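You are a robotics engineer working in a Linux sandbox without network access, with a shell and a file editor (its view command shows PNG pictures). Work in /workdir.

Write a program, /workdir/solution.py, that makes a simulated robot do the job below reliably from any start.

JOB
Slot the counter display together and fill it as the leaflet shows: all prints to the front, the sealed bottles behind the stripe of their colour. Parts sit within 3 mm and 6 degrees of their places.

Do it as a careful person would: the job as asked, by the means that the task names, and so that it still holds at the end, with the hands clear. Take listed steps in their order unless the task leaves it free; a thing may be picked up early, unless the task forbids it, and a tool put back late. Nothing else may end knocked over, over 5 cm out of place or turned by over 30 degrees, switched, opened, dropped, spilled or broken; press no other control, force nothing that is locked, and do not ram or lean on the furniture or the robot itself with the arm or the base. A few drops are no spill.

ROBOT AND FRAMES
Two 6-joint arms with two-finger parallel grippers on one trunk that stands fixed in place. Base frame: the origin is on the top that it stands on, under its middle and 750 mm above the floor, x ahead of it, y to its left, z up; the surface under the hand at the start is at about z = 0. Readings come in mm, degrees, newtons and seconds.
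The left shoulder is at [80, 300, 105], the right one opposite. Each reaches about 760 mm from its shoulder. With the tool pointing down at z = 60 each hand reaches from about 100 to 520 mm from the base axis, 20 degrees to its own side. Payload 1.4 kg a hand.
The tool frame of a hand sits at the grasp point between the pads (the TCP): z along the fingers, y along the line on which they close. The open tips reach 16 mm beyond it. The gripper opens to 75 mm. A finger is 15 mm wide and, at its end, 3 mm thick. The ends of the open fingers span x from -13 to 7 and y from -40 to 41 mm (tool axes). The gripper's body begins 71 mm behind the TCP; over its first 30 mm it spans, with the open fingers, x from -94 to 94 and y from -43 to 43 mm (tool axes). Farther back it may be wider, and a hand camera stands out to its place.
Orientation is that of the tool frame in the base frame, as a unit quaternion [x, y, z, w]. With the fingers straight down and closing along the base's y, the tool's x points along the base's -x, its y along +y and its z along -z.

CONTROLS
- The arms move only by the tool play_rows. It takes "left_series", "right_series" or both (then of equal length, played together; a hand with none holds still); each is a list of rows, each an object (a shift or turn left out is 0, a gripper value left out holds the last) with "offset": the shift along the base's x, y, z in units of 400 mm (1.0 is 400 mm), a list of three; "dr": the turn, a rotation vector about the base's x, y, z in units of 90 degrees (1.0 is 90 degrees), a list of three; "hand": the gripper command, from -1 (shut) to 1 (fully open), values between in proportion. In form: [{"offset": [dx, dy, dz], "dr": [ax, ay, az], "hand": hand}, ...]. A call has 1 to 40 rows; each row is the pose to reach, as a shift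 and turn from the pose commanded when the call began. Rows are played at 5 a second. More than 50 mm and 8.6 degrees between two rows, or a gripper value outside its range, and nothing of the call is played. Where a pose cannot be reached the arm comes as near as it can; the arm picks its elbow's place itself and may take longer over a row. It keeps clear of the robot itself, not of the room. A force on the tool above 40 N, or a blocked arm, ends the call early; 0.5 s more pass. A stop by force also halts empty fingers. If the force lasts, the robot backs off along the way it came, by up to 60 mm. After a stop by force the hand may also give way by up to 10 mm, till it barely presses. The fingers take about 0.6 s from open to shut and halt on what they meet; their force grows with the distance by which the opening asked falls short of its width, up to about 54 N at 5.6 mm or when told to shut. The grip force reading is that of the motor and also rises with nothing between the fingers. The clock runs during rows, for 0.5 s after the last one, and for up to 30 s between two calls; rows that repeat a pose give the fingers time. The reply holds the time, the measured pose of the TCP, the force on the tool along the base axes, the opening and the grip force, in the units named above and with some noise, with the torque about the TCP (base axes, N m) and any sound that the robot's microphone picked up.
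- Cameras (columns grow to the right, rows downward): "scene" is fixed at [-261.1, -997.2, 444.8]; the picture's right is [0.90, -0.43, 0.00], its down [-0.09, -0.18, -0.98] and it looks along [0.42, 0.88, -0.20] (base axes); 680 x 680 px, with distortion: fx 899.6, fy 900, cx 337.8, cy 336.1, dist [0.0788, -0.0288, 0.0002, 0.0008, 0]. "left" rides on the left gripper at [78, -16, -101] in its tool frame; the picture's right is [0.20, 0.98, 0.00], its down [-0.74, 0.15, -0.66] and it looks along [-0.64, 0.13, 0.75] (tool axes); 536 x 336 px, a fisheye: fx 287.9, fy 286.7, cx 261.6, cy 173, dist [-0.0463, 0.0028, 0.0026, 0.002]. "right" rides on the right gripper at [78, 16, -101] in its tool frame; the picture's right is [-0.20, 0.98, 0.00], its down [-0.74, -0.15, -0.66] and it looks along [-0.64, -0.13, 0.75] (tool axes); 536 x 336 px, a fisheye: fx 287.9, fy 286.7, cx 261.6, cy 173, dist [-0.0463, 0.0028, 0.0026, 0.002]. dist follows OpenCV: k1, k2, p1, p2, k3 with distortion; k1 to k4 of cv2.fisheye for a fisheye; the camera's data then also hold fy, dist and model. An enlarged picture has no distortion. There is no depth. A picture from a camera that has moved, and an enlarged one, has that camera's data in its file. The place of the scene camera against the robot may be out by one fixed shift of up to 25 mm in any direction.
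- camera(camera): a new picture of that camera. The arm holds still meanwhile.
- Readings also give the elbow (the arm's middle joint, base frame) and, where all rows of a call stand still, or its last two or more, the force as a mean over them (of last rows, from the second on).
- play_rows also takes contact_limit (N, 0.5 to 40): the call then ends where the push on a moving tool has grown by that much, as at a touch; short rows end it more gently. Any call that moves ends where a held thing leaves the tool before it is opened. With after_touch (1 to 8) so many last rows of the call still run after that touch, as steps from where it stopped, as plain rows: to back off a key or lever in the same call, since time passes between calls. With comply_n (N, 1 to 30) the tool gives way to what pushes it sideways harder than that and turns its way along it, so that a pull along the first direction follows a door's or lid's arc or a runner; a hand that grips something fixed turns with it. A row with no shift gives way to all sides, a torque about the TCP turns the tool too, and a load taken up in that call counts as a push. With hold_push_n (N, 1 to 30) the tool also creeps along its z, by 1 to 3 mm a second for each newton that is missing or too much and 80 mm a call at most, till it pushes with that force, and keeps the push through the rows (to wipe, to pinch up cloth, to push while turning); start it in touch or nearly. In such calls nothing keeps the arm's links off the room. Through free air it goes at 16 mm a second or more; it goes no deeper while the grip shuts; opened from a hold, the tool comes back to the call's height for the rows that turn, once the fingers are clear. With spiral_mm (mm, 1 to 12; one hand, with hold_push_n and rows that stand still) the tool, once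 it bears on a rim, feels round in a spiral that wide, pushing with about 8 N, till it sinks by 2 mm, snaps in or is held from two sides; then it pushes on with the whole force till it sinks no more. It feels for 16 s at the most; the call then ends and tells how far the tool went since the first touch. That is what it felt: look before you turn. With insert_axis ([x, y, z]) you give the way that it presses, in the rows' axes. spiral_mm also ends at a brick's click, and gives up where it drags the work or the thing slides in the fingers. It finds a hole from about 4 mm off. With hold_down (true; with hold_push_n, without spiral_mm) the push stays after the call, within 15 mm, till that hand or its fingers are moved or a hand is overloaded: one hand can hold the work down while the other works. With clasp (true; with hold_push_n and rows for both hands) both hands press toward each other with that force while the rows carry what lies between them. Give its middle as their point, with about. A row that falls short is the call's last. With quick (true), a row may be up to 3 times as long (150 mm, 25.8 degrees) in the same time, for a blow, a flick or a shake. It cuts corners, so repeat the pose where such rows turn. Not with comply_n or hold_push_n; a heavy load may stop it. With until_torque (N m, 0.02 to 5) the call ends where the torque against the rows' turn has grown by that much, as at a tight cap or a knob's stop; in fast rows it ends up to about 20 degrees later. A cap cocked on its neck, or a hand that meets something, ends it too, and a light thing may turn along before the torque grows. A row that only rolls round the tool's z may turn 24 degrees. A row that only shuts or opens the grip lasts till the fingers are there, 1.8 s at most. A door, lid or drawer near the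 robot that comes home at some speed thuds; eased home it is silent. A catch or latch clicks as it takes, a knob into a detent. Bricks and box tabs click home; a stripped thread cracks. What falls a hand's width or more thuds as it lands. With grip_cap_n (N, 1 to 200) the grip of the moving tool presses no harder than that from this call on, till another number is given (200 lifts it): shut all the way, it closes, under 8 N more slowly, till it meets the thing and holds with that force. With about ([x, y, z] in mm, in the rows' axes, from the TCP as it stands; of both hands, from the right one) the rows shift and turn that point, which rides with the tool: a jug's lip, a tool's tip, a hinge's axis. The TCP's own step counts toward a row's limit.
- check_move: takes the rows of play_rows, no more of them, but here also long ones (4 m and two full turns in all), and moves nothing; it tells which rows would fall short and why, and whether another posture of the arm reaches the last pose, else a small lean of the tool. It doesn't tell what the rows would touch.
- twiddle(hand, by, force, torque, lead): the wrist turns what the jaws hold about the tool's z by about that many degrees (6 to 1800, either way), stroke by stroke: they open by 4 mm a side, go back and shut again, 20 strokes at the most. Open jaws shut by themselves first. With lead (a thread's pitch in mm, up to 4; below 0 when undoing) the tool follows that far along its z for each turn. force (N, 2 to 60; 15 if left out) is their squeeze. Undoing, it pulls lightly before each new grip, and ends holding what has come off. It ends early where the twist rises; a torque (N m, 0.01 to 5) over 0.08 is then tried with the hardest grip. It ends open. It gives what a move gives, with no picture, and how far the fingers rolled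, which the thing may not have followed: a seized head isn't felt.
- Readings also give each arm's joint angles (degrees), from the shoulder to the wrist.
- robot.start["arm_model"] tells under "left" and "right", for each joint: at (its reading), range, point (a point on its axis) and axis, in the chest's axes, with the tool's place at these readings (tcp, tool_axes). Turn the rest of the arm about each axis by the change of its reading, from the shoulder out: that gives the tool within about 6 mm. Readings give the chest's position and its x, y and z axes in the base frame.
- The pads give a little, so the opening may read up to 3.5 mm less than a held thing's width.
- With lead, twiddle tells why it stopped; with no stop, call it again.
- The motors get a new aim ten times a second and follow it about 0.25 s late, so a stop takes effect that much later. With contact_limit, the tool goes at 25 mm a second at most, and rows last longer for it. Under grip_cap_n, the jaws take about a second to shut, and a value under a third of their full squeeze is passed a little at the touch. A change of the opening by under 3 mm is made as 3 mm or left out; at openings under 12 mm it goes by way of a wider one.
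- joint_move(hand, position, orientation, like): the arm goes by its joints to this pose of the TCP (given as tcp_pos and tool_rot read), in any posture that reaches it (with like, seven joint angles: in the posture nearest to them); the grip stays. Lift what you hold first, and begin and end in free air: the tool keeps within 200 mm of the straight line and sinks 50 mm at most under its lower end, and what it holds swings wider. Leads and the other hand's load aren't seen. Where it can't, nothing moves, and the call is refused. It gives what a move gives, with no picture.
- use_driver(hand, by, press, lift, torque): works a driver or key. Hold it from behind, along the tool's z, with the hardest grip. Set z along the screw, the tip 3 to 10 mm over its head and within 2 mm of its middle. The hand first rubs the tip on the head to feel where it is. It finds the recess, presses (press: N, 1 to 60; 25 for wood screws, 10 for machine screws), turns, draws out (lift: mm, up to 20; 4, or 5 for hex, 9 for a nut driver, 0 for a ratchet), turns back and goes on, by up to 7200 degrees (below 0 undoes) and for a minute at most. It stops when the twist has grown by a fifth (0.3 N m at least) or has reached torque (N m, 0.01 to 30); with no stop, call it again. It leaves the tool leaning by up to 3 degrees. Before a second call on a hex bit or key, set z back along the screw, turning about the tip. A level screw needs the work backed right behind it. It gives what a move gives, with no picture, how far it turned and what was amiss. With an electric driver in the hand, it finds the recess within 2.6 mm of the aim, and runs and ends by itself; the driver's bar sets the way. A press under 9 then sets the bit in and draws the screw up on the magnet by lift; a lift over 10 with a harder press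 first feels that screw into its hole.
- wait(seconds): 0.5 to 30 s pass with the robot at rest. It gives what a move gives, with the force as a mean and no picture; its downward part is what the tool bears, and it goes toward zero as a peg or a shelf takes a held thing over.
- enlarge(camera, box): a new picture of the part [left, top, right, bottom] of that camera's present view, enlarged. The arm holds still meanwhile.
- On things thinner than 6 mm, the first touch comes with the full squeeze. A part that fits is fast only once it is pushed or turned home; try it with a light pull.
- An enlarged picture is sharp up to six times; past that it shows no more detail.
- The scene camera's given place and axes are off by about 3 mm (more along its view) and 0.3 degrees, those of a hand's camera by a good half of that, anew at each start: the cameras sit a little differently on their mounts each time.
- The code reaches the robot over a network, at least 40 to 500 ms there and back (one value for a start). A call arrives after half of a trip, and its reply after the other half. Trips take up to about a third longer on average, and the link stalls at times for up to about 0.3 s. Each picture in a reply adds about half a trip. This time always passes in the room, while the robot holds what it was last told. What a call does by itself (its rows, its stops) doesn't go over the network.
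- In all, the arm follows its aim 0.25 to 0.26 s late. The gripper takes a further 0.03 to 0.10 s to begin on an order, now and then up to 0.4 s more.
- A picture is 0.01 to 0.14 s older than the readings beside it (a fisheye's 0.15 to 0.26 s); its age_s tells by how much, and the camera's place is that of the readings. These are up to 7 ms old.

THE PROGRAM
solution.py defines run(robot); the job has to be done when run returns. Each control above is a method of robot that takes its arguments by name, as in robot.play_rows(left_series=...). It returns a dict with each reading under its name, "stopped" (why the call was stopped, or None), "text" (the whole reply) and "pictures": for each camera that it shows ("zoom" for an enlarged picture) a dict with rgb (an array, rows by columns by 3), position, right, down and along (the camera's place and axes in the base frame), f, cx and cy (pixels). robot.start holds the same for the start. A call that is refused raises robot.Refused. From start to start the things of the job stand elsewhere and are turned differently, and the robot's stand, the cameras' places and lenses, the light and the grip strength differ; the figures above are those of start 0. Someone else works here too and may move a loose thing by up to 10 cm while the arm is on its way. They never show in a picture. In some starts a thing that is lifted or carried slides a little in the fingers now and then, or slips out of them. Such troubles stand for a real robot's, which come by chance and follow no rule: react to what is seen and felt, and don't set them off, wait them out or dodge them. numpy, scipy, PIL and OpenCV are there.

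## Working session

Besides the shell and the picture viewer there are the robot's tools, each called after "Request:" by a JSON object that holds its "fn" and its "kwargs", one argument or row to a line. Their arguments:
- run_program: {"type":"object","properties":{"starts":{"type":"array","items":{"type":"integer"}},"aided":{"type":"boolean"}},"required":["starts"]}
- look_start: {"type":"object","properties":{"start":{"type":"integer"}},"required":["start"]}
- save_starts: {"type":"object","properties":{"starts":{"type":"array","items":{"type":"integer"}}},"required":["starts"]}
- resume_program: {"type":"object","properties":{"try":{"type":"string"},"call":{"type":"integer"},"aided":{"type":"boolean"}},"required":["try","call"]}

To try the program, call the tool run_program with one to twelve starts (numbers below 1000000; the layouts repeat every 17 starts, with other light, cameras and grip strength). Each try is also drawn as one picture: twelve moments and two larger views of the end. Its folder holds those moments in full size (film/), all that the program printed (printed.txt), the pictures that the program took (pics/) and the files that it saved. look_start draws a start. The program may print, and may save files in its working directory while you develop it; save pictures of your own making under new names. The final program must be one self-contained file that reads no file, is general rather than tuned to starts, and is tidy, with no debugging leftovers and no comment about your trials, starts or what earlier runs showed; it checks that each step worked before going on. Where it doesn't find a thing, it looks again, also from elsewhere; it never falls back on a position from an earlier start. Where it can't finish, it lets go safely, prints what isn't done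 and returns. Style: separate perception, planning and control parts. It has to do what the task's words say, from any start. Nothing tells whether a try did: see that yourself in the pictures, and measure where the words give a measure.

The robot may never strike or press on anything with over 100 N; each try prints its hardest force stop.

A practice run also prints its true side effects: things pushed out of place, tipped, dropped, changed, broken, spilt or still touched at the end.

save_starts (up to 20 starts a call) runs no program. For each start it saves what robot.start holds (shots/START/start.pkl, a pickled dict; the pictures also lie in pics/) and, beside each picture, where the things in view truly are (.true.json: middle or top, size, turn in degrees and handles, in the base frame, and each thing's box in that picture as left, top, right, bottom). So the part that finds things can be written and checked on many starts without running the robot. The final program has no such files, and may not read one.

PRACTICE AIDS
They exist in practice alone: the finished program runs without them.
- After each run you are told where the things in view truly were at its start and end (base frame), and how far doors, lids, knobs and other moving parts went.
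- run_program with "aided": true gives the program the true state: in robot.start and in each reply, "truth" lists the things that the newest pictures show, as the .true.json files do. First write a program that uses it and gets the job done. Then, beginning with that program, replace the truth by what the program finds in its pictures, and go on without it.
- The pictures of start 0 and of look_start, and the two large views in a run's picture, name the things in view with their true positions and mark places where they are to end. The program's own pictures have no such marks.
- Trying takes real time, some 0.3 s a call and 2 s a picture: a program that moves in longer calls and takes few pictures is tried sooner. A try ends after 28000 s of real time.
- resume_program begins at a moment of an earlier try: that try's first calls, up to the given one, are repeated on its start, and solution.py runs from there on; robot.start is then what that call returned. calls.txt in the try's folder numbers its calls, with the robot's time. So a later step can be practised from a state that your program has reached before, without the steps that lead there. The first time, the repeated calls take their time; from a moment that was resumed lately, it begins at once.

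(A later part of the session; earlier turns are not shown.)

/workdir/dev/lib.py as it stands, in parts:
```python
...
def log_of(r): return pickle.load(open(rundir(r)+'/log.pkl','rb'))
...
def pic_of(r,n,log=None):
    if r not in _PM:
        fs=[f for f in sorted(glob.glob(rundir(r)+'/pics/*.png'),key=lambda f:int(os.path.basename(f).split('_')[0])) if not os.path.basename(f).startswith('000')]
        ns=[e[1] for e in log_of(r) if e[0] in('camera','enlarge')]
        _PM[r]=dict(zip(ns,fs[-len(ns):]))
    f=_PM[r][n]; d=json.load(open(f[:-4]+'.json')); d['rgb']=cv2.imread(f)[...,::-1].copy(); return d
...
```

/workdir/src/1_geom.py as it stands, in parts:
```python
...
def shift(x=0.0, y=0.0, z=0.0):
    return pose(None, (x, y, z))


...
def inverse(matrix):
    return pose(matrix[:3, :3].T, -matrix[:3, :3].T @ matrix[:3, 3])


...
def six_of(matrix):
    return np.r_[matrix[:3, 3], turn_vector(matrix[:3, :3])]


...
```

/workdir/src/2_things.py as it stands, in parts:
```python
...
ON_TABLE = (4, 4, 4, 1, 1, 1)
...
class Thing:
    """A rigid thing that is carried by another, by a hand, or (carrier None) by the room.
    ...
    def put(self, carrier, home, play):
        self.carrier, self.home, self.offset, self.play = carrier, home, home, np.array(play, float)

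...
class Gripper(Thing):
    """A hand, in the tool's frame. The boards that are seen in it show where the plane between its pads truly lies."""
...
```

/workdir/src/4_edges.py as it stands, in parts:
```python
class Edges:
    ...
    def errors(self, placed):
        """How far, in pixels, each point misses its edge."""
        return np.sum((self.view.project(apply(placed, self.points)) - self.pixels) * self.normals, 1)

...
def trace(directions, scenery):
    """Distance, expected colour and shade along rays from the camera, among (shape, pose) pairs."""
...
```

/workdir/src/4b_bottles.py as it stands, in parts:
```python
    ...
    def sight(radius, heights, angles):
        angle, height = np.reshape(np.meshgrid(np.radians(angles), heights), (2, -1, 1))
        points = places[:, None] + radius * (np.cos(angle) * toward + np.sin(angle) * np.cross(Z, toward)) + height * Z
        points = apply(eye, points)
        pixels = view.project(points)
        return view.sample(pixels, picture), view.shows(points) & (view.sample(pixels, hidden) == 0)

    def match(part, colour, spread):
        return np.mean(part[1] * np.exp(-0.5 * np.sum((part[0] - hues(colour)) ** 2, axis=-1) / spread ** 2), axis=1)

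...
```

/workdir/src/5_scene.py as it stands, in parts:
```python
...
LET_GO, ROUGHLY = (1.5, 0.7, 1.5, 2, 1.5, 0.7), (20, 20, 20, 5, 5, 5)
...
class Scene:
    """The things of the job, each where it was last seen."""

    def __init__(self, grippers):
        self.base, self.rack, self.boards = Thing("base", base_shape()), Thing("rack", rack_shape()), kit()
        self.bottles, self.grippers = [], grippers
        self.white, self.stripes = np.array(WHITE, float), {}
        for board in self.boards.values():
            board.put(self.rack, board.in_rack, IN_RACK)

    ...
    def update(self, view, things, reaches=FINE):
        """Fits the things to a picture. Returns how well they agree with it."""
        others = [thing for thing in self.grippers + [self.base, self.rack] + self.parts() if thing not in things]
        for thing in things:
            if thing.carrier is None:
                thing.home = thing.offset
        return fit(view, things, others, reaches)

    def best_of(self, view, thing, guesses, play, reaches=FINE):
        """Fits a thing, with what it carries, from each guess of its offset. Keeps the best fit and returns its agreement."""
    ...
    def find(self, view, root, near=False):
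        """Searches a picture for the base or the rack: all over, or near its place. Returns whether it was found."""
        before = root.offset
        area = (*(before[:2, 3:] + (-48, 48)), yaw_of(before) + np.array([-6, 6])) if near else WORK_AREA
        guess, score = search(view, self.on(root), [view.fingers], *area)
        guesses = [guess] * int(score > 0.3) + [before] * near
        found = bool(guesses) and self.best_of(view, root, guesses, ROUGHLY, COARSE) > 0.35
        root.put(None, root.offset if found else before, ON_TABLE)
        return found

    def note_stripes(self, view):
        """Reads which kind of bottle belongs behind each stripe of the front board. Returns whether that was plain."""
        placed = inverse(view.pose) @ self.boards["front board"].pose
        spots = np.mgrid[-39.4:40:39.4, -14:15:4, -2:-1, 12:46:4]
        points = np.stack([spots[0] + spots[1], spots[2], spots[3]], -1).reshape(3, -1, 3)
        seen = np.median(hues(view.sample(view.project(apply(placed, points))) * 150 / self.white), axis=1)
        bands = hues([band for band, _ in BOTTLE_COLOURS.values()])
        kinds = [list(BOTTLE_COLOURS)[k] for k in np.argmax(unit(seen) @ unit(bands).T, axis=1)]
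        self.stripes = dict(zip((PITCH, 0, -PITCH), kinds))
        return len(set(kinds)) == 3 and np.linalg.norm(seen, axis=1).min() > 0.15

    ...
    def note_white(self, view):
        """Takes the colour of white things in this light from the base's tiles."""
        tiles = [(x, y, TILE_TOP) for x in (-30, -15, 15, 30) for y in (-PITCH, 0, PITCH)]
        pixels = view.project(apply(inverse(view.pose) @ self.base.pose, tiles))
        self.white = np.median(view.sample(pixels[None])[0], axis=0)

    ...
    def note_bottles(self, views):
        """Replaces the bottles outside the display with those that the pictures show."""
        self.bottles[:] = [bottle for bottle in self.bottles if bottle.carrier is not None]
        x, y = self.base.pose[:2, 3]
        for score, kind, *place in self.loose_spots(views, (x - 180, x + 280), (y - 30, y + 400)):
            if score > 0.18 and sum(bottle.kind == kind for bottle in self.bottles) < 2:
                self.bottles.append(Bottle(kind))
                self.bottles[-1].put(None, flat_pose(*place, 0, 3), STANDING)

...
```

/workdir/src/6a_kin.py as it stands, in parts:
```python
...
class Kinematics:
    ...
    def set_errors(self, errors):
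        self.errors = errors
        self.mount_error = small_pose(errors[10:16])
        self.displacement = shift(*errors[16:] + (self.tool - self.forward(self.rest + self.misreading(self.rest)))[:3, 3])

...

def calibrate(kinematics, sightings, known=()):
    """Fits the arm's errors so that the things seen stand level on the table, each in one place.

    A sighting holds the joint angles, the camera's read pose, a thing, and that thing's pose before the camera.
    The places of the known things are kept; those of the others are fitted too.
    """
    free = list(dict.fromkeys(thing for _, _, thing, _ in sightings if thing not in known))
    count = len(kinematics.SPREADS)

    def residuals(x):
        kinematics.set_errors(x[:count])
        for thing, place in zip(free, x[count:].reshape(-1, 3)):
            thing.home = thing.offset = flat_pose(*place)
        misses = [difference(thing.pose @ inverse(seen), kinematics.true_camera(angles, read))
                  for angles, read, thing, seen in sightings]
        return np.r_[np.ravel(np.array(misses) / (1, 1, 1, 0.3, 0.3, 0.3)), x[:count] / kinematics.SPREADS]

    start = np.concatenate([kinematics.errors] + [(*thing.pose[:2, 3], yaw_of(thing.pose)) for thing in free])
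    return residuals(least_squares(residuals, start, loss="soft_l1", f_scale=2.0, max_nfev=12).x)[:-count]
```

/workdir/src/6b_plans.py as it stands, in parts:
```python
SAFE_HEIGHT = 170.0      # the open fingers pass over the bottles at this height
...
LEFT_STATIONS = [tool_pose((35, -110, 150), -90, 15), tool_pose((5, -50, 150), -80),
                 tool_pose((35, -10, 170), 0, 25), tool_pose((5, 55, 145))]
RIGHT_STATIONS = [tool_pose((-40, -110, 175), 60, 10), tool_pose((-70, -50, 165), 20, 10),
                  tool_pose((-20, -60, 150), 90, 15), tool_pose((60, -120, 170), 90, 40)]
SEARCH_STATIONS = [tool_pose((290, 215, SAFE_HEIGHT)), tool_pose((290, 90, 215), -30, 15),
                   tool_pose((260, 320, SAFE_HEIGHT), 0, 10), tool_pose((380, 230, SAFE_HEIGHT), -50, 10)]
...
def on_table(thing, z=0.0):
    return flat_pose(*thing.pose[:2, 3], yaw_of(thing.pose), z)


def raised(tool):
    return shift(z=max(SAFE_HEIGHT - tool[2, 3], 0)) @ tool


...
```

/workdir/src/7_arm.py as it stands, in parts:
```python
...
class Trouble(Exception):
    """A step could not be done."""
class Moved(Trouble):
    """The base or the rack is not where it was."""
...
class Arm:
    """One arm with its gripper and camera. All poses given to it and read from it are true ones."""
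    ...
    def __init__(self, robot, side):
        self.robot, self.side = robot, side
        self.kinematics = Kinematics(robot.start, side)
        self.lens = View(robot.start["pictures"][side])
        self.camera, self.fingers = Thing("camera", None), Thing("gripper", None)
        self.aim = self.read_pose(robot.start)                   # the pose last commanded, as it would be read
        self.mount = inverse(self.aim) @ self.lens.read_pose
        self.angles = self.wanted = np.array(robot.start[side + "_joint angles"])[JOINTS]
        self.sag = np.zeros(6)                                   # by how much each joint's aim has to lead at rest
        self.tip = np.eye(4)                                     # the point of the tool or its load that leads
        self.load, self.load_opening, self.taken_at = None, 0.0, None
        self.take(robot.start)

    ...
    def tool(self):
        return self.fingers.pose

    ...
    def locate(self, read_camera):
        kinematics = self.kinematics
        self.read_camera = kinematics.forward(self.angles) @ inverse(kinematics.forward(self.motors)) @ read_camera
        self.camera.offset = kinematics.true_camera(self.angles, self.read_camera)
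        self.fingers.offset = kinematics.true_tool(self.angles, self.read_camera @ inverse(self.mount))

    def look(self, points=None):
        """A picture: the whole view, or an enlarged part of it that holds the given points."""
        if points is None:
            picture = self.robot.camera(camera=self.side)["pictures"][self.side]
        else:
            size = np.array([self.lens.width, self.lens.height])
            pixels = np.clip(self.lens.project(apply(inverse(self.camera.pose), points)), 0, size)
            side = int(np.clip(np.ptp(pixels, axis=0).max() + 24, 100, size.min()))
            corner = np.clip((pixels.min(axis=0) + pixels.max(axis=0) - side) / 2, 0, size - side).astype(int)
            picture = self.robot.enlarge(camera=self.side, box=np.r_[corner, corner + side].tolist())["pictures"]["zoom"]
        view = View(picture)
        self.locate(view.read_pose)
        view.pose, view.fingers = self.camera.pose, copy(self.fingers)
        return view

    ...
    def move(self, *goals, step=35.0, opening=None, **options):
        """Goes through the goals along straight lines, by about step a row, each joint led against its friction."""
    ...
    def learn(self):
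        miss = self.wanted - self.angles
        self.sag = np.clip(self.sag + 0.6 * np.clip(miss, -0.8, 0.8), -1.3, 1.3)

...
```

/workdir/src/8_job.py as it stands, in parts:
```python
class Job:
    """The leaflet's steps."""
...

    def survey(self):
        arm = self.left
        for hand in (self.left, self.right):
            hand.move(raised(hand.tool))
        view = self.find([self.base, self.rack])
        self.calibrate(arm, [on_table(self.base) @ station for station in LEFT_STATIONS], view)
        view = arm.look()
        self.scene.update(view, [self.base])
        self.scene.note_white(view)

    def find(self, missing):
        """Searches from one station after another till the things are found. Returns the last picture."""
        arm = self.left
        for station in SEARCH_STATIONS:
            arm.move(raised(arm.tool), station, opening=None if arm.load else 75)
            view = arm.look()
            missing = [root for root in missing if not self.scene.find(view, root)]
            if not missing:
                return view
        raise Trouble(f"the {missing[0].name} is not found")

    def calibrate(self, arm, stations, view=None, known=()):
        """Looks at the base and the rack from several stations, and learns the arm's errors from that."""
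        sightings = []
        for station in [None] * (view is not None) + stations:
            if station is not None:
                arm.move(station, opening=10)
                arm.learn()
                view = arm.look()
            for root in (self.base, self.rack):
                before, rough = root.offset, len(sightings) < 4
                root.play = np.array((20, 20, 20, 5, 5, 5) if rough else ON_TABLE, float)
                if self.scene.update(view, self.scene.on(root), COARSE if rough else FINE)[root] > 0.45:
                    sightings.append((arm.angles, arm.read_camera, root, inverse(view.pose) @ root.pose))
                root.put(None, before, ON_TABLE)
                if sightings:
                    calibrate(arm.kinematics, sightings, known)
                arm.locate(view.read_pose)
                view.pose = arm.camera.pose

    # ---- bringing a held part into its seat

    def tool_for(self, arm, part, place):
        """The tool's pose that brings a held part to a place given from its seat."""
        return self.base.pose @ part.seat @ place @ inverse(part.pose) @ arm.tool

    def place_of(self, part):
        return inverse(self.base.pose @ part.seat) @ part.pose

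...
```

```bash
cd /workdir && python3 - <<'E'
def sub(f,a,b):
    s=open(f).read(); assert s.count(a)==1,(f,a,s.count(a)); open(f,'w').write(s.replace(a,b))
f='src/7_arm.py'
sub(f,'''        self.camera, self.fingers = Thing("camera", None), Thing("gripper", None)
''','''        self.hand = Gripper()
''')
s=open(f).read()
s=s.replace('self.fingers','self.hand').replace('self.camera.offset','self.camera').replace('self.camera.pose','self.camera').replace('view.fingers','view.hand')
open(f,'w').write(s)
for f in ('src/4b_bottles.py','src/5_scene.py'):
    s=open(f).read().replace('view.fingers','view.hand').replace('grippers','hands'); open(f,'w').write(s)
f='src/8_job.py'
s=open(f).read().replace('.fingers','.hand')
a=s.index('    def survey(self)'); b=s.index('    # ---- bringing a held')
s=s[:a]+'''    def survey(self):
        arm = self.left
        for each in (self.left, self.right):
            each.move(raised(each.tool))
        view = self.find([self.base, self.rack])
        self.calibrate(arm, [on_table(self.base) @ station for station in LEFT_STATIONS], view)
        view = arm.look()
        self.scene.update(view, [self.base])
        self.scene.note_white(view)

    def find(self, missing):
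        """Searches from one station after another till the things are found. Returns the last picture."""
        arm, lift = self.left, 100 if self.scene.bottles else 0
        for station in SEARCH_STATIONS:
            arm.move(raised(arm.tool, lift), shift(z=lift) @ station, opening=None if arm.load else 75)
            view = arm.look()
            missing = [root for root in missing if not self.scene.find(view, root)]
            if not missing:
                return view
        raise Trouble(f"the {missing[0].name} is not found")

    def calibrate(self, arm, stations, view=None, known=()):
        """Looks at the base and the rack from several stations, and learns the arm's errors from that."""
        sightings, misses = [], []
        for station in [None] * (view is not None) + stations:
            if station is not None:
                arm.move(station, opening=10)
                arm.learn()
                view = arm.look()
            for root in (self.rack, self.base) if known else (self.base, self.rack):
                seen = self.scene.sight(view, root, roughly=len(sightings) < 4)
                if seen is not None:
                    sightings.append(Sighting(arm.angles, arm.read_camera, root, seen))
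                    misses = calibrate(arm.kinematics, sightings, known)
                    arm.locate(view.read_pose)
                    view.pose = arm.camera
        agreeing = [sighting.thing for sighting, miss in zip(sightings, misses) if miss < 8]
        if len(agreeing) < 4 or agreeing.count(self.rack) < 2:
            arm.kinematics.set_errors(0 * arm.kinematics.errors)
            arm.locate(view.read_pose)
            raise Moved(self.rack)

'''+s[b:]
open(f,'w').write(s)
f='src/5_scene.py'
sub(f,'''    def note_stripes(self''','''    def sight(self, view, root, roughly):
        """The pose of the base or the rack before the camera, if the picture shows it near its place."""
        before = root.offset
        found = not roughly and self.best_of(view, root, [before], ON_TABLE) > 0.5
        if not found:
            root.offset = before
            found = self.find(view, root, near=True)
        seen = inverse(view.pose) @ root.pose
        root.put(None, before, ON_TABLE)
        return seen if found else None

    def note_stripes(self''')
f='src/6a_kin.py'
sub(f,'''def calibrate(kinematics, sightings, known=()):
    """Fits the arm's errors so that the things seen stand level on the table, each in one place.

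    A sighting holds the joint angles, the camera's read pose, a thing, and that thing's pose before the camera.
    The places of the known things are kept; those of the others are fitted too.
    """
    free = list(dict.fromkeys(thing for _, _, thing, _ in sightings if thing not in known))
''','''# The joint angles, the camera's read pose, a thing, and that thing's pose before the camera.
Sighting = namedtuple("Sighting", "angles read thing seen")


def calibrate(kinematics, sightings, known=()):
    """Fits the arm's errors so that the things seen stand level on the table, each in one place.

    The places of the known things are kept; those of the others are fitted too. Returns each sighting's misfit.
    """
    free = list(dict.fromkeys(sighting.thing for sighting in sightings if sighting.thing not in known))
''')
sub(f,'''    return residuals(least_squares(residuals, start, loss="soft_l1", f_scale=2.0, max_nfev=12).x)[:-count]
''','''    best = least_squares(residuals, start, loss="soft_l1", f_scale=2.0, max_nfev=12).x
    return np.linalg.norm(residuals(best)[:-count].reshape(-1, 6), axis=1)
''')
f='src/6b_plans.py'
sub(f,'''def raised(tool):
    return shift(z=max(SAFE_HEIGHT - tool[2, 3], 0)) @ tool''','''def raised(tool, more=0.0):
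    return shift(z=max(SAFE_HEIGHT + more - tool[2, 3], 0)) @ tool''')
E
cat > dev/t40.py <<'E'
# survey and calibration replayed from logs
from lib import *
import time
class Done(Exception): pass
class Fake:
    class Refused(Exception): pass
    def __init__(s,r):
        s.r=r; s.L=[e for e in log_of(r) if e[0]!='fit']; s.k=0; s.start=dict(s.L[0][3])
        s.start['pictures']={k:dict(v,rgb=np.zeros((336,536,3),np.uint8)) for k,v in s.start['pictures'].items()}
    def __getattr__(s,name):
        def call(**kw):
            s.k+=1; e=s.L[s.k]
            if e[0]!=name: raise Done((s.k,e[0],name))
            rep=dict(e[3])
            if name=='camera': rep['pictures']={kw['camera']:pic_of(s.r,e[1])}
            return rep
        return call
import lib
_b=Scene.best_of; OUT=[]
def b(sc,v,t,g,play,*a):
    r=_b(sc,v,t,g,play,*a); OUT.append('%s%s%.2f'%(t.name[0],'~' if play is ROUGHLY else '',r)); return r
Scene.best_of=b
_c=lib.calibrate
def c(k,s,kn=()):
    global M
    M=_c(k,s,kn); OUT.append('+'); return M
lib.calibrate=c
_l=Arm.look
def l(a,*p): OUT.append('|'); return _l(a,*p)
Arm.look=l
for r in sys.argv[1:]:
    t0=time.time(); job=Job(Fake(r)); OUT.clear()
    try:
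        job.survey(); print(r,' '.join(OUT),'\n   ',M.round(1),job.left.kinematics.errors[:6],six_of(job.base.pose)[[0,1,5]],six_of(job.rack.pose)[[0,1,5]]); OUT.clear()
        job.left.move(on_table(job.base) @ LEFT_STATIONS[-1])
        job.calibrate(job.right,[on_table(job.rack)@s for s in RIGHT_STATIONS],known=(job.base,job.rack))
        print('  R',' '.join(OUT),'\n   ',M.round(1),job.right.kinematics.errors.round(1),round(time.time()-t0),flush=True)
    except (Done,Trouble) as e: print(r,' '.join(OUT),repr(e),M)
E
cd dev; (OMP_NUM_THREADS=1 python3 t40.py 021_start{12,10,0,2,3,4} > /tmp/a.txt 2>&1 &  OMP_NUM_THREADS=1 python3 t40.py 021_start{5,6,7,8,9,11} > /tmp/b.txt 2>&1; wait); cat /tmp/a.txt /tmp/b.txt
```

```text
021_start12 | b~0.82 r~0.72 b~0.82 + r~0.72 + | b~0.28 r~0.62 + | b~0.86 + r0.55 + | b0.51 + r0.69 + | b0.78 + r0.64 + | 
    [1.  0.8 2.2 1.8 1.6 1.2 2.  1.2 1.3] [-0.   -0.01 -0.93 -0.11  3.13  3.17] [294.18 237.86   0.63] [356.13  38.37   0.64]
  R | r~0.56 + b~0.68 + | r~0.69 + b~0.74 + | r0.63 + b0.72 + | r0.62 + b0.82 + 
    [2.  2.3 2.1 1.9 3.1 0.7 4.  2.3] [ 1.1  0.2  1.4  2.   3.1 -3.1  0.  -0.1 -0.2 -0.4  0.1 -0.4 -0.7  0.   0.  -0.   1.6 -6.  -1.8] 31
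021_start10 | b~0.81 r~0.74 b~0.81 + r~0.74 + | b~0.66 + r~0.69 + | b0.89 + r0.63 + | b0.94 + r0.75 + | b0.85 + r0.68 + | 
    [0.8 0.8 2.7 2.4 1.3 1.7 1.6 1.3 1.2 2.2] [ 0.    0.66  0.01  0.39  1.46 -0.68] [293.15 238.45  -0.07] [353.64  38.37  -0.09]
  R | r~0.65 + b~0.79 + | r~0.72 + b~0.79 + | r0.68 + b0.74 + | r0.66 + b0.77 + 
    [1.  2.4 1.7 2.3 2.3 1.4 2.3 2.6] [-0.3  0.4  0.8  3.3 -0.  -1.1  0.1 -0.3 -0.5 -0.6 -0.1  0.6  0.7  0.  -0.1 -0.1 -1.7 -6.4  0.3] 29
021_start0 | b~0.80 r~0.76 b~0.80 + r~0.76 + | b~0.90 + r~0.67 + | b0.83 + r0.61 + | b0.95 + r0.73 + | b0.75 + r0.67 + | 
    [0.7 1.2 1.1 1.7 1.2 1.3 1.  1.5 1.2 1.7] [-0.01  0.01 -1.06 -3.5  -0.27 -1.83] [292.31 239.84  -0.04] [352.28  39.64  -0.13]
  R | r~0.65 + b~0.80 + | r~0.74 + b~0.85 + | r0.66 + b0.77 + | r0.70 + b0.78 + 
    [0.8 1.7 1.  0.7 2.  1.3 3.1 2.4] [-0.3  1.1 -0.5 -0.8  0.4 -0.5 -0.  -0.1  0.4  0.1  1.1 -0.6 -2.5  0.1  0.1 -0.  -1.6 -3.4  0.1] 30
021_start2 | b~0.85 r~0.81 b~0.85 + r~0.81 + | b~0.56 + r~0.71 + | b0.86 + r0.66 + | b0.96 + r0.73 + | b0.83 + r0.73 + | 
    [0.6 1.1 1.2 2.4 0.7 1.3 1.  0.6 1.4 1.5] [-0.01  0.69 -0.23  0.14  0.05  0.49] [293.77 291.77   0.02] [353.36  90.59   0.03]
  R | r~0.69 + b~0.80 + | r~0.75 + b~0.77 + | r0.66 + b0.72 + | r0.67 + b0.69 + 
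    [2.  2.1 0.5 1.3 2.2 1.6 3.2 3.2] [ 0.2  0.5 -0.4 -1.2  1.  -1.9 -0.  -0.   0.2 -0.1 -0.  -0.4 -0.4  0.   0.1  0.   1.4 -1.3 -3.3] 37
021_start3 | b~0.83 r~0.72 b~0.83 + r~0.72 + | b~0.49 + r~0.68 + | b0.86 + r0.61 + | b0.93 + r0.75 + | b0.82 + r0.64 + | 
    [1.  0.9 4.  2.7 2.5 1.4 1.4 1.4 1.4 2.1] [ 0.09  0.54 -0.19 -0.27  1.3  -3.11] [291.97 239.5    0.37] [353.58  39.54   0.23]
  R | r~0.62 + b~0.76 + | r~0.71 + b~0.76 + | r0.61 + b0.73 + | r0.61 + b0.69 + 
    [1.9 2.7 1.8 1.5 2.2 1.8 3.6 2.6] [-0.2  1.2 -0.2 -1.6 -1.2 -1.3 -0.1 -0.1  0.4  0.2  0.7  0.  -0.2 -0.   0.2  0.1  2.1 -2.3 -0.6] 33
021_start4 | b~0.81 r~0.79 b~0.81 + r~0.79 + | b~0.84 + r~0.68 + | b0.79 + r0.62 + | b0.94 + r0.73 + | b0.74 + r0.68 + | 
    [0.3 0.8 3.6 2.8 1.  1.2 1.4 1.7 1.1 1.3] [-0.02 -0.06 -1.51 -0.12  2.38  2.52] [302.53 284.61   0.68] [363.86  85.25   0.6 ]
  R | r~0.69 + b~0.80 + | r~0.76 + b~0.76 + | r0.65 + b0.72 + | r0.69 + b0.76 + 
    [1.4 2.  1.1 1.1 1.7 2.1 3.4 2.4] [ 0.8  0.2 -0.5 -1.9  2.6 -2.6 -0.  -0.   0.1  0.2  0.7  0.3  0.4 -0.   0.1 -0.  13.  -4.7 -3.8] 38
021_start5 | b~0.81 r~0.73 b~0.81 + r~0.73 + | b~0.00 r~0.68 + | b~0.87 + r0.62 + | b0.93 + r0.72 + | b0.83 + r0.65 + | 
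    [0.8 0.7 2.1 1.  1.4 1.4 1.3 1.6 2.2] [-0.02 -0.18  0.16  0.09  1.69 -1.47] [294.44 240.28   0.13] [355.1   40.11   0.05]
  R | r~0.59 + b~0.71 + | r~0.68 + b~0.72 + | r0.58 + b0.70 + | r0.63 + b0.73 + 
    [1.5 3.2 1.4 1.4 2.2 1.1 4.3 3. ] [ 0.5  0.4  1.2  1.6  2.2 -2.5 -0.  -0.   0.   0.1  0.8  0.6  1.5 -0.   0.  -0.1 -0.5 -1.8 -2.2] 30
021_start6 | b~0.81 r~0.73 b~0.81 + r~0.73 + | b~0.42 + r~0.69 + | b0.87 + r0.64 + | b0.95 + r0.72 + | b0.82 + r0.65 + | 
    [1.  0.7 3.8 2.  1.3 2.3 1.5 1.5 1.  2.2] [-0.1  -0.12 -0.22  0.15  0.25 -2.75] [293.51 238.73   0.48] [354.46  39.79   0.37]
  R | r~0.65 + b~0.77 + | r~0.73 + b~0.76 + | r0.64 + b0.72 + | r0.68 + b0.78 + 
    [1.5 2.2 1.8 1.2 1.9 1.2 3.3 2.3] [ 0.8  0.4 -0.4 -1.2  2.5  2.3 -0.  -0.1  0.2 -0.  -0.6 -0.1  0.6 -0.   0.1  0.1  3.8 -2.4 -2.3] 30
021_start7 | b~0.80 r~0.76 b~0.80 + r~0.76 + | b~0.88 + r~0.70 + | b0.86 + r0.60 + | b0.95 + r0.72 + | b0.77 + r0.67 + | 
    [0.5 0.3 2.2 2.  0.7 1.5 1.2 1.6 1.5 1.8] [ 0.   -0.22 -1.15 -1.34  0.49  0.37] [293.14 240.05  -0.16] [352.66  40.09  -0.18]
  R | r~0.65 + b~0.76 + | r~0.75 + b~0.76 + | r0.64 + b0.73 + | r0.69 + b0.73 + 
    [1.8 2.1 1.8 1.  1.8 2.1 3.5 2. ] [ 0.4  0.4 -0.1  0.2  2.6  0.7  0.  -0.2  0.3  0.   1.1 -0.6  0.4 -0.  -0.  -0.1 -1.7 -2.8 -1.5] 28
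021_start8 | b~0.86 r~0.77 b~0.86 + r~0.77 + | b~0.71 + r~0.68 + | b0.91 + r0.71 + | b0.14 b~0.95 + r0.75 + | b0.85 + r0.71 + | 
    [1.  1.  3.1 2.3 2.4 1.9 2.6 1.1 1.3 1.4] [-0.01  0.4   0.97  1.23 -0.05 -0.54] [292.58 240.2    0.01] [352.39  40.28  -0.1 ]
  R | r~0.64 + b~0.80 + | r~0.73 + b~0.82 + | r0.64 + b0.79 + | r0.68 + b0.76 + 
    [0.6 1.5 1.1 1.3 1.7 1.4 4.1 2.5] [-0.4  0.7  0.7  1.6 -0.4  1.5  0.  -0.1  0.2 -0.1  0.1  0.8  1.7 -0.  -0.   0.  -1.6 -1.3 -1.7] 35
021_start9 | b~0.81 r~0.76 b~0.81 + r~0.76 + | b~0.86 + r~0.67 + | b0.86 + r0.62 + | b0.95 + r0.74 + | b0.77 + r0.66 + | 
    [0.6 0.6 1.4 1.6 1.  1.5 1.1 1.1 1.  2.3] [ 0.    0.35 -1.15 -2.77 -1.81 -1.96] [292.01 241.58  -0.63] [347.24  39.67  -0.47]
  R | r~0.66 + b~0.79 + | r~0.74 + b~0.85 + | r0.66 + b0.75 + | r0.69 + b0.77 + 
    [0.8 1.8 0.6 1.  2.6 0.7 3.5 3.2] [-0.3  0.7 -0.6  0.3  0.6  0.8  0.  -0.2  0.1 -0.1 -0.2  2.1  2.3  0.1 -0.   0.  -4.4 -1.4 -0.8] 37
021_start11 | b~0.82 r~0.69 b~0.82 + r~0.69 + | b~0.00 r~0.65 + | b~0.84 + r0.57 + | b0.14 b~0.93 + r0.71 + | b0.81 + r0.57 + | 
    [1.2 1.7 2.8 1.1 1.5 1.2 2.7 2.1 2.9] [-0.02 -0.89  0.76  2.17  0.33 -0.56] [294.17 241.88   0.27] [356.45  42.06   0.33]
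  R | r~0.66 + b~0.79 + | r~0.75 + b~0.77 + | r0.62 + b0.75 + | r0.69 + b0.75 + 
    [2.2 3.3 1.8 2.1 2.6 3.  4.9 2.6] [ 0.3 -0.1  1.   1.2 -0.  -0.   0.   0.1  0.1 -0.   1.  -1.   0.7  0.1  0.  -0.   1.1 -0.8 -4.3] 36
```

```bash
cd /workdir && python3 - <<'E'
import glob,re,collections
R=collections.defaultdict(list)
for f in sorted(glob.glob('runs/021_start*/trace.txt')):
    for l in open(f):
        m=re.match(r'  best_of (\d+) (\S+) 2 (\S+) (.*)',l)
        if m: R[m[2]].append(float(m[3]))
for k,v in R.items(): print(k,sorted(v))
E
grep -h "^[0-9]* " runs/021_start4/truth.txt | sed -n 2p | tr ';' '\n' | head; grep -n "STEP 14" -A60 runs/021_start3/trace.txt | cut -c1-220 | head -70
```

```text
lsb [0.79, 0.8, 0.84, 0.86, 0.86, 0.87, 0.88, 0.88, 0.89, 0.9, 0.92]
rsb [0.59, 0.6, 0.63, 0.63, 0.63, 0.64, 0.64, 0.66, 0.69, 0.71, 0.72]
ld [0.06, 0.18, 0.2, 0.24, 0.44, 0.46, 0.53, 0.53, 0.57, 0.59, 0.6]
lsd [0.25, 0.27, 0.27, 0.33, 0.33, 0.4, 0.41, 0.42, 0.43, 0.44, 0.45, 0.46]
rsd [0.21, 0.24, 0.27, 0.3, 0.32, 0.33, 0.33, 0.33, 0.39, 0.4, 0.41]
fb [0.54, 0.54, 0.54, 0.54, 0.55, 0.56, 0.57, 0.57, 0.6, 0.6, 0.62]
rb [0.49, 0.49, 0.52, 0.52, 0.53, 0.56, 0.58, 0.58, 0.6, 0.61, 0.61, 0.63, 0.63, 0.63, 0.64, 0.64, 0.64, 0.66, 0.68, 0.68, 0.7, 0.73]
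mb [0.05, 0.42, 0.42, 0.42, 0.44, 0.46, 0.48, 0.52, 0.54, 0.57, 0.57, 0.58, 0.58, 0.62, 0.62, 0.63, 0.64, 0.67, 0.68, 0.69, 0.69]
lb [0.58, 0.63, 0.63, 0.63, 0.64, 0.64, 0.65, 0.65, 0.66, 0.66, 0.66, 0.66, 0.66, 0.66, 0.67, 0.68, 0.69, 0.69, 0.69, 0.7, 0.75]
sign [0.78, 0.8, 0.83, 0.86, 0.86, 0.86, 0.86, 0.87, 0.89]
pt [0.12, 0.2, 0.54, 0.58, 0.61, 0.61, 0.62, 0.63, 0.66, 0.7]
2 pt 234,90,24 y-90.0 t2
 sd 266,90,33 y-90.0 t3
 sd 300,90,33 y-90.0 t3
 ld 335,90,33 y-90.0 t0
 sfb 369,90,34 y-90.0 t0
 ssb 403,90,51 y-90.0 t0
 ssb 437,90,51 y-90.0 t0
 tsb 474,90,101 y-90.0 t2
 sls 398,518,64 y0.0 t0
 sms 266,518,64 y50.0 t0
708:STEP 14 fit the sign call 451 t 585.7
709-  move 452 l [428. 310. 153.] miss [-0.9  0.1  3.2  0.3 -0.5 -0.3] dq [ 0.1 -0.2 -0.4  0.5  0.2 -0.2] sag [ 0.1 -0.3 -0.  -0.2  0.2 -0. ]
710-  fit 453 base [292.6 241.9  -1.    0.3   0.2   0.1] base 0.56 lsb 0.74 rsb 0.48 ld 0.23 lsd 0.44 rsd 0.41 fb 0.75 rb 0.27 rb 0.40 lb 0.29 mb 0.27 lb 0.36 mb 0.37
711-  move 454 r [362. 195. 235.] miss [-0.5 -5.9 -8.8 -1.1  0.4  0.2] dq [-0.4 -0.8  2.2  0.  -0.3 -0.7] sag [-0.1  0.2 -0.4  0.3 -0.  -0.4]
712-  fit 455 base [292.8 242.   -1.    0.4   0.3   0.3] base 0.51 lsb 0.73 rsb 0.00 ld 0.23 lsd 0.22 rsd 0.00 fb 0.75 sign 0.88
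713-    at [ 7.3 23.  59.2  7.3 23.1 61.6] rot [-0.1 -1.   0. ] hand [ 41.   -0.5 163.7 103.    0.3 147.4] F [-4.6 -6.  -3.3]
714-  move 456 r [356. 196. 226.] miss [  2.6  -3.7 -10.5  -1.5   0.6  -0.1] dq [-0.4  0.6  0.1  1.3 -0.1 -0.7] sag [-0.1  0.2 -0.4  0.3 -0.  -0.4]
715-  move 457 r [352. 198. 236.] miss [-1.  -2.  -0.2 -0.2  0.1  0.1] dq [-0.1 -0.4  0.4  0.3 -0.  -0.1] sag [ 0.1 -0.2 -0.5 -0.2  0.   0.1]
716-  move 458 r [353. 199. 236.] miss [ 0.3 -1.1  0.2  0.1 -0.1 -0.1] dq [-0.1 -0.2  0.3 -0.1 -0.  -0. ] sag [ 0.2  0.  -0.7 -0.4  0.1  0.1]
717-  fit 459 base [293.2 241.8  -0.7   0.3   0.1   0.3] base 0.41 lsb 0.47 rsb 0.00 ld 0.25 lsd 0.06 rsd 0.00 fb 0.69 sign 0.68
718-    at [ 0.7 13.8 62.4  0.7 14.2 62.6] rot [-0.  -0.1  0.2] hand [ 41.6  -0.3 162.9 103.2   0.2 147. ] F [-3.1 -4.4 -2.7]
719-  move 460 r [340. 213. 232.] miss [-3.4 -1.2 -1.9 -0.5  0.4  0.2] dq [ 0.2 -0.4  0.8  0.2  0.   0. ] sag [ 0.2  0.  -0.7 -0.4  0.1  0.1]
720-  move 461 r [342. 216. 233.] miss [-1.2  1.4 -0.9  0.1 -0.   0.1] dq [ 0.2  0.1  0.2 -0.3  0.1  0.1] sag [ 0.   0.3 -1.2 -0.5  0.   0.1]
721-  move 462 r [343. 214. 234.] miss [ 0.2 -0.2  0.3 -0.   0.1 -0.2] dq [-0.   0.  -0.1  0.1  0.1  0.1] sag [-0.1  0.3 -1.3 -0.3  0.   0. ]
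722-  fit 463 base [293.1 241.9  -0.9   0.4   0.1   0.3] base 0.46 lsb 0.49 rsb 0.00 ld 0.25 lsd 0.14 rsd 0.22 fb 0.67 sign 0.73
723-    at [ 2.1  4.9 50.   1.3  4.7 63.8] rot [-0.1 -6.2 -0.1] hand [ 42.   -0.9 163.1 103.3   0.2 146.9] F [-3.4 -3.3 -3.8]
724-  move 464 r [342. 214. 224.] miss [ 3.8 -0.5 -3.3 -0.2  0.1 -0.5] dq [-0.3  0.4 -0.1 -0.2  0.1  0.1] sag [-0.1  0.3 -1.3 -0.3  0.   0. ]
725-  move 465 r [337. 215. 226.] miss [-1.2  0.7 -1.4 -0.3  0.1  0.1] dq [ 0.2  0.   0.2 -0.1  0.1  0.1] sag [ 0.1  0.  -1.2 -0.2 -0.1 -0. ]
726-  move 466 r [338. 215. 230.] miss [-0.7  1.2  2.   0.1 -0.1  0. ] dq [ 0.2  0.2 -0.7  0.4  0.1  0. ] sag [-0.   0.  -1.3 -0.2 -0.1 -0.1]
727-  fit 467 base [293.1 241.9  -0.8   0.4   0.1   0.2] base 0.51 lsb 0.44 rsb 0.35 ld 0.25 lsd 0.15 rsd 0.16 fb 0.69 sign 0.68
728-    at [ 0.7 -0.4 45.7  0.  -0.5 58.9] rot [ 0.1 -5.9 -0. ] hand [ 41.8  -0.9 163.1 103.3   0.3 147. ] F [-2.5 -3.3 -3.4]
729-  move 468 r [338. 215. 230.] miss [-0.7  0.8  2.1  0.1 -0.1 -0. ] dq [ 0.1  0.  -0.4  0.2  0.2  0.1] sag [-0.   0.  -1.3 -0.2 -0.1 -0.1]
730-  move 469 r [338. 214. 227.] miss [-0.3 -0.1 -0.3 -0.2 -0.2 -0. ] dq [ 0.1  0.  -0.2  0.3  0.2 -0.2] sag [-0.1  0.  -1.1 -0.3 -0.2 -0.1]
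731-  fit 470 base [293.3 241.9  -0.9   0.4   0.1   0.3] base 0.48 lsb 0.45 rsb 0.00 ld 0.25 lsd 0.19 rsd 0.19 fb 0.69 sign 0.66
732-    at [ 2.6  0.2 43.1  1.8  0.1 56.8] rot [ 0.1 -6.1 -0. ] hand [ 41.7  -1.1 163.2 103.2   0.2 147. ] F [-3.6 -4.5 -3.9]
733-  move 471 r [337. 215. 218.] miss [-1.6  0.6  3.7  0.3 -0.   0.3] dq [ 0.1 -0.1 -0.5  0.3 -0.1  0.1] sag [-0.1  0.  -1.1 -0.3 -0.2 -0.1]
734-  fit 472 base [293.3 242.   -0.9   0.4   0.1   0.3] base 0.50 lsb 0.45 rsb 0.00 ld 0.25 lsd 0.11 rsd 0.16 fb 0.70 sign 0.68
735-    at [ 0.8 -0.7 33.9  0.1 -0.6 46.8] rot [-0.  -5.8  0. ] hand [ 41.7  -2.2 163.4 103.3   0.2 147.2] F [3.2 4.7 1.7]
736-  GATE sign 47 calls 9
737-  move 473 r [339. 216. 217.] miss [ 1.6 -0.7  2.  -0.1  0.1 -0.1] dq [-0.2  0.2 -0.8  0.6 -0.   0.1] sag [-0.1  0.  -1.1 -0.3 -0.2 -0.1]
738-  move 474 r [338. 216. 217.] miss [ 0.7 -0.7  1.9 -0.1  0.1 -0.1] dq [-0.1  0.  -0.5  0.4  0.1  0.2] sag [ 0.  -0.1 -0.6 -0.7 -0.2 -0.2]
739-  move 475 r [338. 216. 213.] miss [ 0.6 -0.6 -2.  -0.2  0.   0.1] dq [-0.1  0.1  0.   0.1 -0.  -0.2] sag [ 0.1 -0.1 -0.3 -0.9 -0.3 -0.3]
740-  fit 476 base [293.3 242.   -0.9   0.4   0.1   0.3] base 0.48 lsb 0.41 rsb 0.00 ld 0.25 lsd 0.11 rsd 0.12 fb 0.69 sign 0.67
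741-    at [ 1.1  0.  28.6  0.3  0.5 42.5] rot [ 0.1 -6.2  0.2] hand [ 41.9  -1.8 163.4 103.3   0.2 147.1] F [-1.2 -4.6 -2.4]
742-  move 477 r [338. 217. 218.] miss [ 0.7  0.1  2.4 -0.  -0.1 -0.1] dq [-0.   0.1 -0.8  0.6  0.1 -0.1] sag [ 0.1 -0.1 -0.3 -0.9 -0.3 -0.3]
743-  move 478 r [338. 216. 214.] miss [ 0.8 -0.6 -1.2 -0.1 -0.  -0.1] dq [-0.1  0.   0.2 -0.   0.1 -0.1] sag [ 0.1 -0.2  0.2 -1.3 -0.3 -0.2]
744-  move 479 r [338. 216. 214.] miss [ 0.5 -0.4 -1.3 -0.1 -0.  -0.1] dq [-0.   0.   0.2 -0.   0.1 -0.1] sag [ 0.1 -0.2  0.1 -1.3 -0.4 -0.2]
745-  fit 480 base [293.6 241.9  -0.8   0.4   0.2   0.3] base 0.48 lsb 0.40 rsb 0.00 ld 0.25 lsd 0.20 rsd 0.21 fb 0.68 sign 0.70
746-    at [ 0.7 -0.1 29.8 -0.  -0.3 43.5] rot [ 0.  -6.1 -0.1] hand [ 41.8  -1.4 163.  103.3   0.1 147. ] F [2.3 1.7 0.8]
747-  move 481 r [337. 200. 196.] miss [-0.9  1.  -5.  -0.5 -0.2  0.2] dq [ 0.2  0.4  0.1  0.2  0.2 -0.6] sag [ 0.1 -0.2  0.1 -1.3 -0.4 -0.2]
748-  fit 482 base [293.7 241.9  -0.6   0.4   0.1   0.3] base 0.49 lsb 0.41 rsb 0.00 ld 0.25 lsd 0.15 rsd 0.16 fb 0.00 sign 0.78
749-    at [ 0.  -0.5 20.8  0.   0.2 22. ] rot [ 0.2 -0.5  0.3] hand [ 41.8  -1.7 163.  103.3   0.1 146.9] F [4.3 5.4 0.4]
750-  GATE sign 37 calls 10
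751-  move 483 r [337. 199. 173.] miss [-1.   0.   3.7  0.1 -0.1  0.2] dq [ 0.1 -0.3 -0.4  0.6 -0.1 -0.1] sag [ 0.1 -0.2  0.1 -1.3 -0.4 -0.2]
752-  fit 484 base [293.7 242.   -0.4   0.5   0.    0.3] base 0.40 lsb 0.40 rsb 0.00 ld 0.25 lsd 0.00 rsd 0.00 fb 0.00 sign 0.82
753-    at [ 0.1 -0.6 -1.4  0.1 -0.2 -1.6] rot [0.  0.1 0.2] hand [ 41.4  -2.3 163.1 103.3   0.1 147. ] F [-0.2  0.7  4.8]
754-  move 485 r [338. 199. 174.] miss [ 0.3 -0.8  0.3 -0.1  0.   0. ] dq [-0.1 -0.1  0.1  0.1 -0.1 -0. ] sag [ 0.1 -0.2  0.1 -1.3 -0.4 -0.2]
755-  move 487 r [339. 142. 197.] miss [ 0.9  2.5  2.2  1.1 -0.8  0.4] dq [ 0.   0.1  0.5 -2.  -0.4  0. ] sag [ 0.1 -0.2  0.1 -1.3 -0.4 -0.2]
756-  fit 488 base [293.4 242.4  -0.3   0.4  -0.    0.3] base 0.57 lsb 0.64 rsb 0.00 ld 0.23 lsd 0.00 rsd 0.00 fb 0.67 rb 0.00 rb 0.00 lb 0.19 mb 0.00 lb 0.42 mb 0.25
757-  best_of 488 sign 2 0.80 [ 0.3  0.1 -0.1  1.2  0.1 -0.2]
758-  move 489 r [ 372. -187.  226.] miss [ 3.1  0.6 -1.  -0.3 -2.4 -4.4] dq [ 0.   0.3  0.2 -0.8 -0.5 -0.5] sag [ 0.1 -0.2  0.1 -1.3 -0.4 -0.2]
759-  move 490 l [197. 181. 175.] miss [ 3.6 -0.9  0.2 -3.2 -4.2  0.2] dq [-0.3 -0.1  0.  -0.8  0.4 -0.3] sag [ 0.1 -0.3 -0.  -0.2  0.2 -0. ]
760-STEP 15 fit the price ticket call 490 t 650.3
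761-  move 491 l [235.  35. 171.] miss [ 1.  -0.6  1.3 -2.5 -2.  -0.3] dq [ 0.1 -0.2 -0.  -0.3  0.3 -0.2] sag [ 0.1 -0.3 -0.  -0.2  0.2 -0. ]
762-  move 492 l [234.  34. 102.] miss [ 0.2 -1.6  0.5 -0.5 -0.4 -0.2] dq [ 0.2 -0.3  0.2 -0.5  0.1  0. ] sag [ 0.1 -0.3 -0.  -0.2  0.2 -0. ]
763-  fit 493 rack [351.7  34.3   1.3  -1.2   0.1   0.1] rack 0.68 pt 0.67
764-  move 494 l [232.  34.  60.] miss [-0.7 -0.3  2.  -0.5 -0.4 -0. ] dq [ 0.2 -0.7  0.4 -0.3  0.2  0.3] sag [ 0.1 -0.3 -0.  -0.2  0.2 -0. ]
765-  move 495 l [232.  33.  58.] miss [-1.1 -0.5  0.6  0.3 -0.1  0.1] dq [ 0.3  0.2 -0.4  0.4  0.1  0.3] sag [-0.   0.1 -0.2 -0.   0.1 -0.2]
766-  fit 496 rack [351.2  34.7   1.5  -1.1   0.1   0.2] rack 0.68 pt 0.64
767-  move 497 l [232.  33.  50.] miss [-0.1 -1.1  2.8  0.1  0.  -0. ] dq [ 0.2  0.1 -0.8  0.7  0.1  0.1] sag [-0.   0.1 -0.2 -0.   0.1 -0.2]
768-  move 498 l [232.  34.  46.] miss [-0.4  0.4 -0.9  0.1 -0.   0.1] dq [ 0.   0.1  0.1 -0.   0.1  0.1] sag [-0.1  0.1  0.2 -0.5 -0.  -0.2]
```

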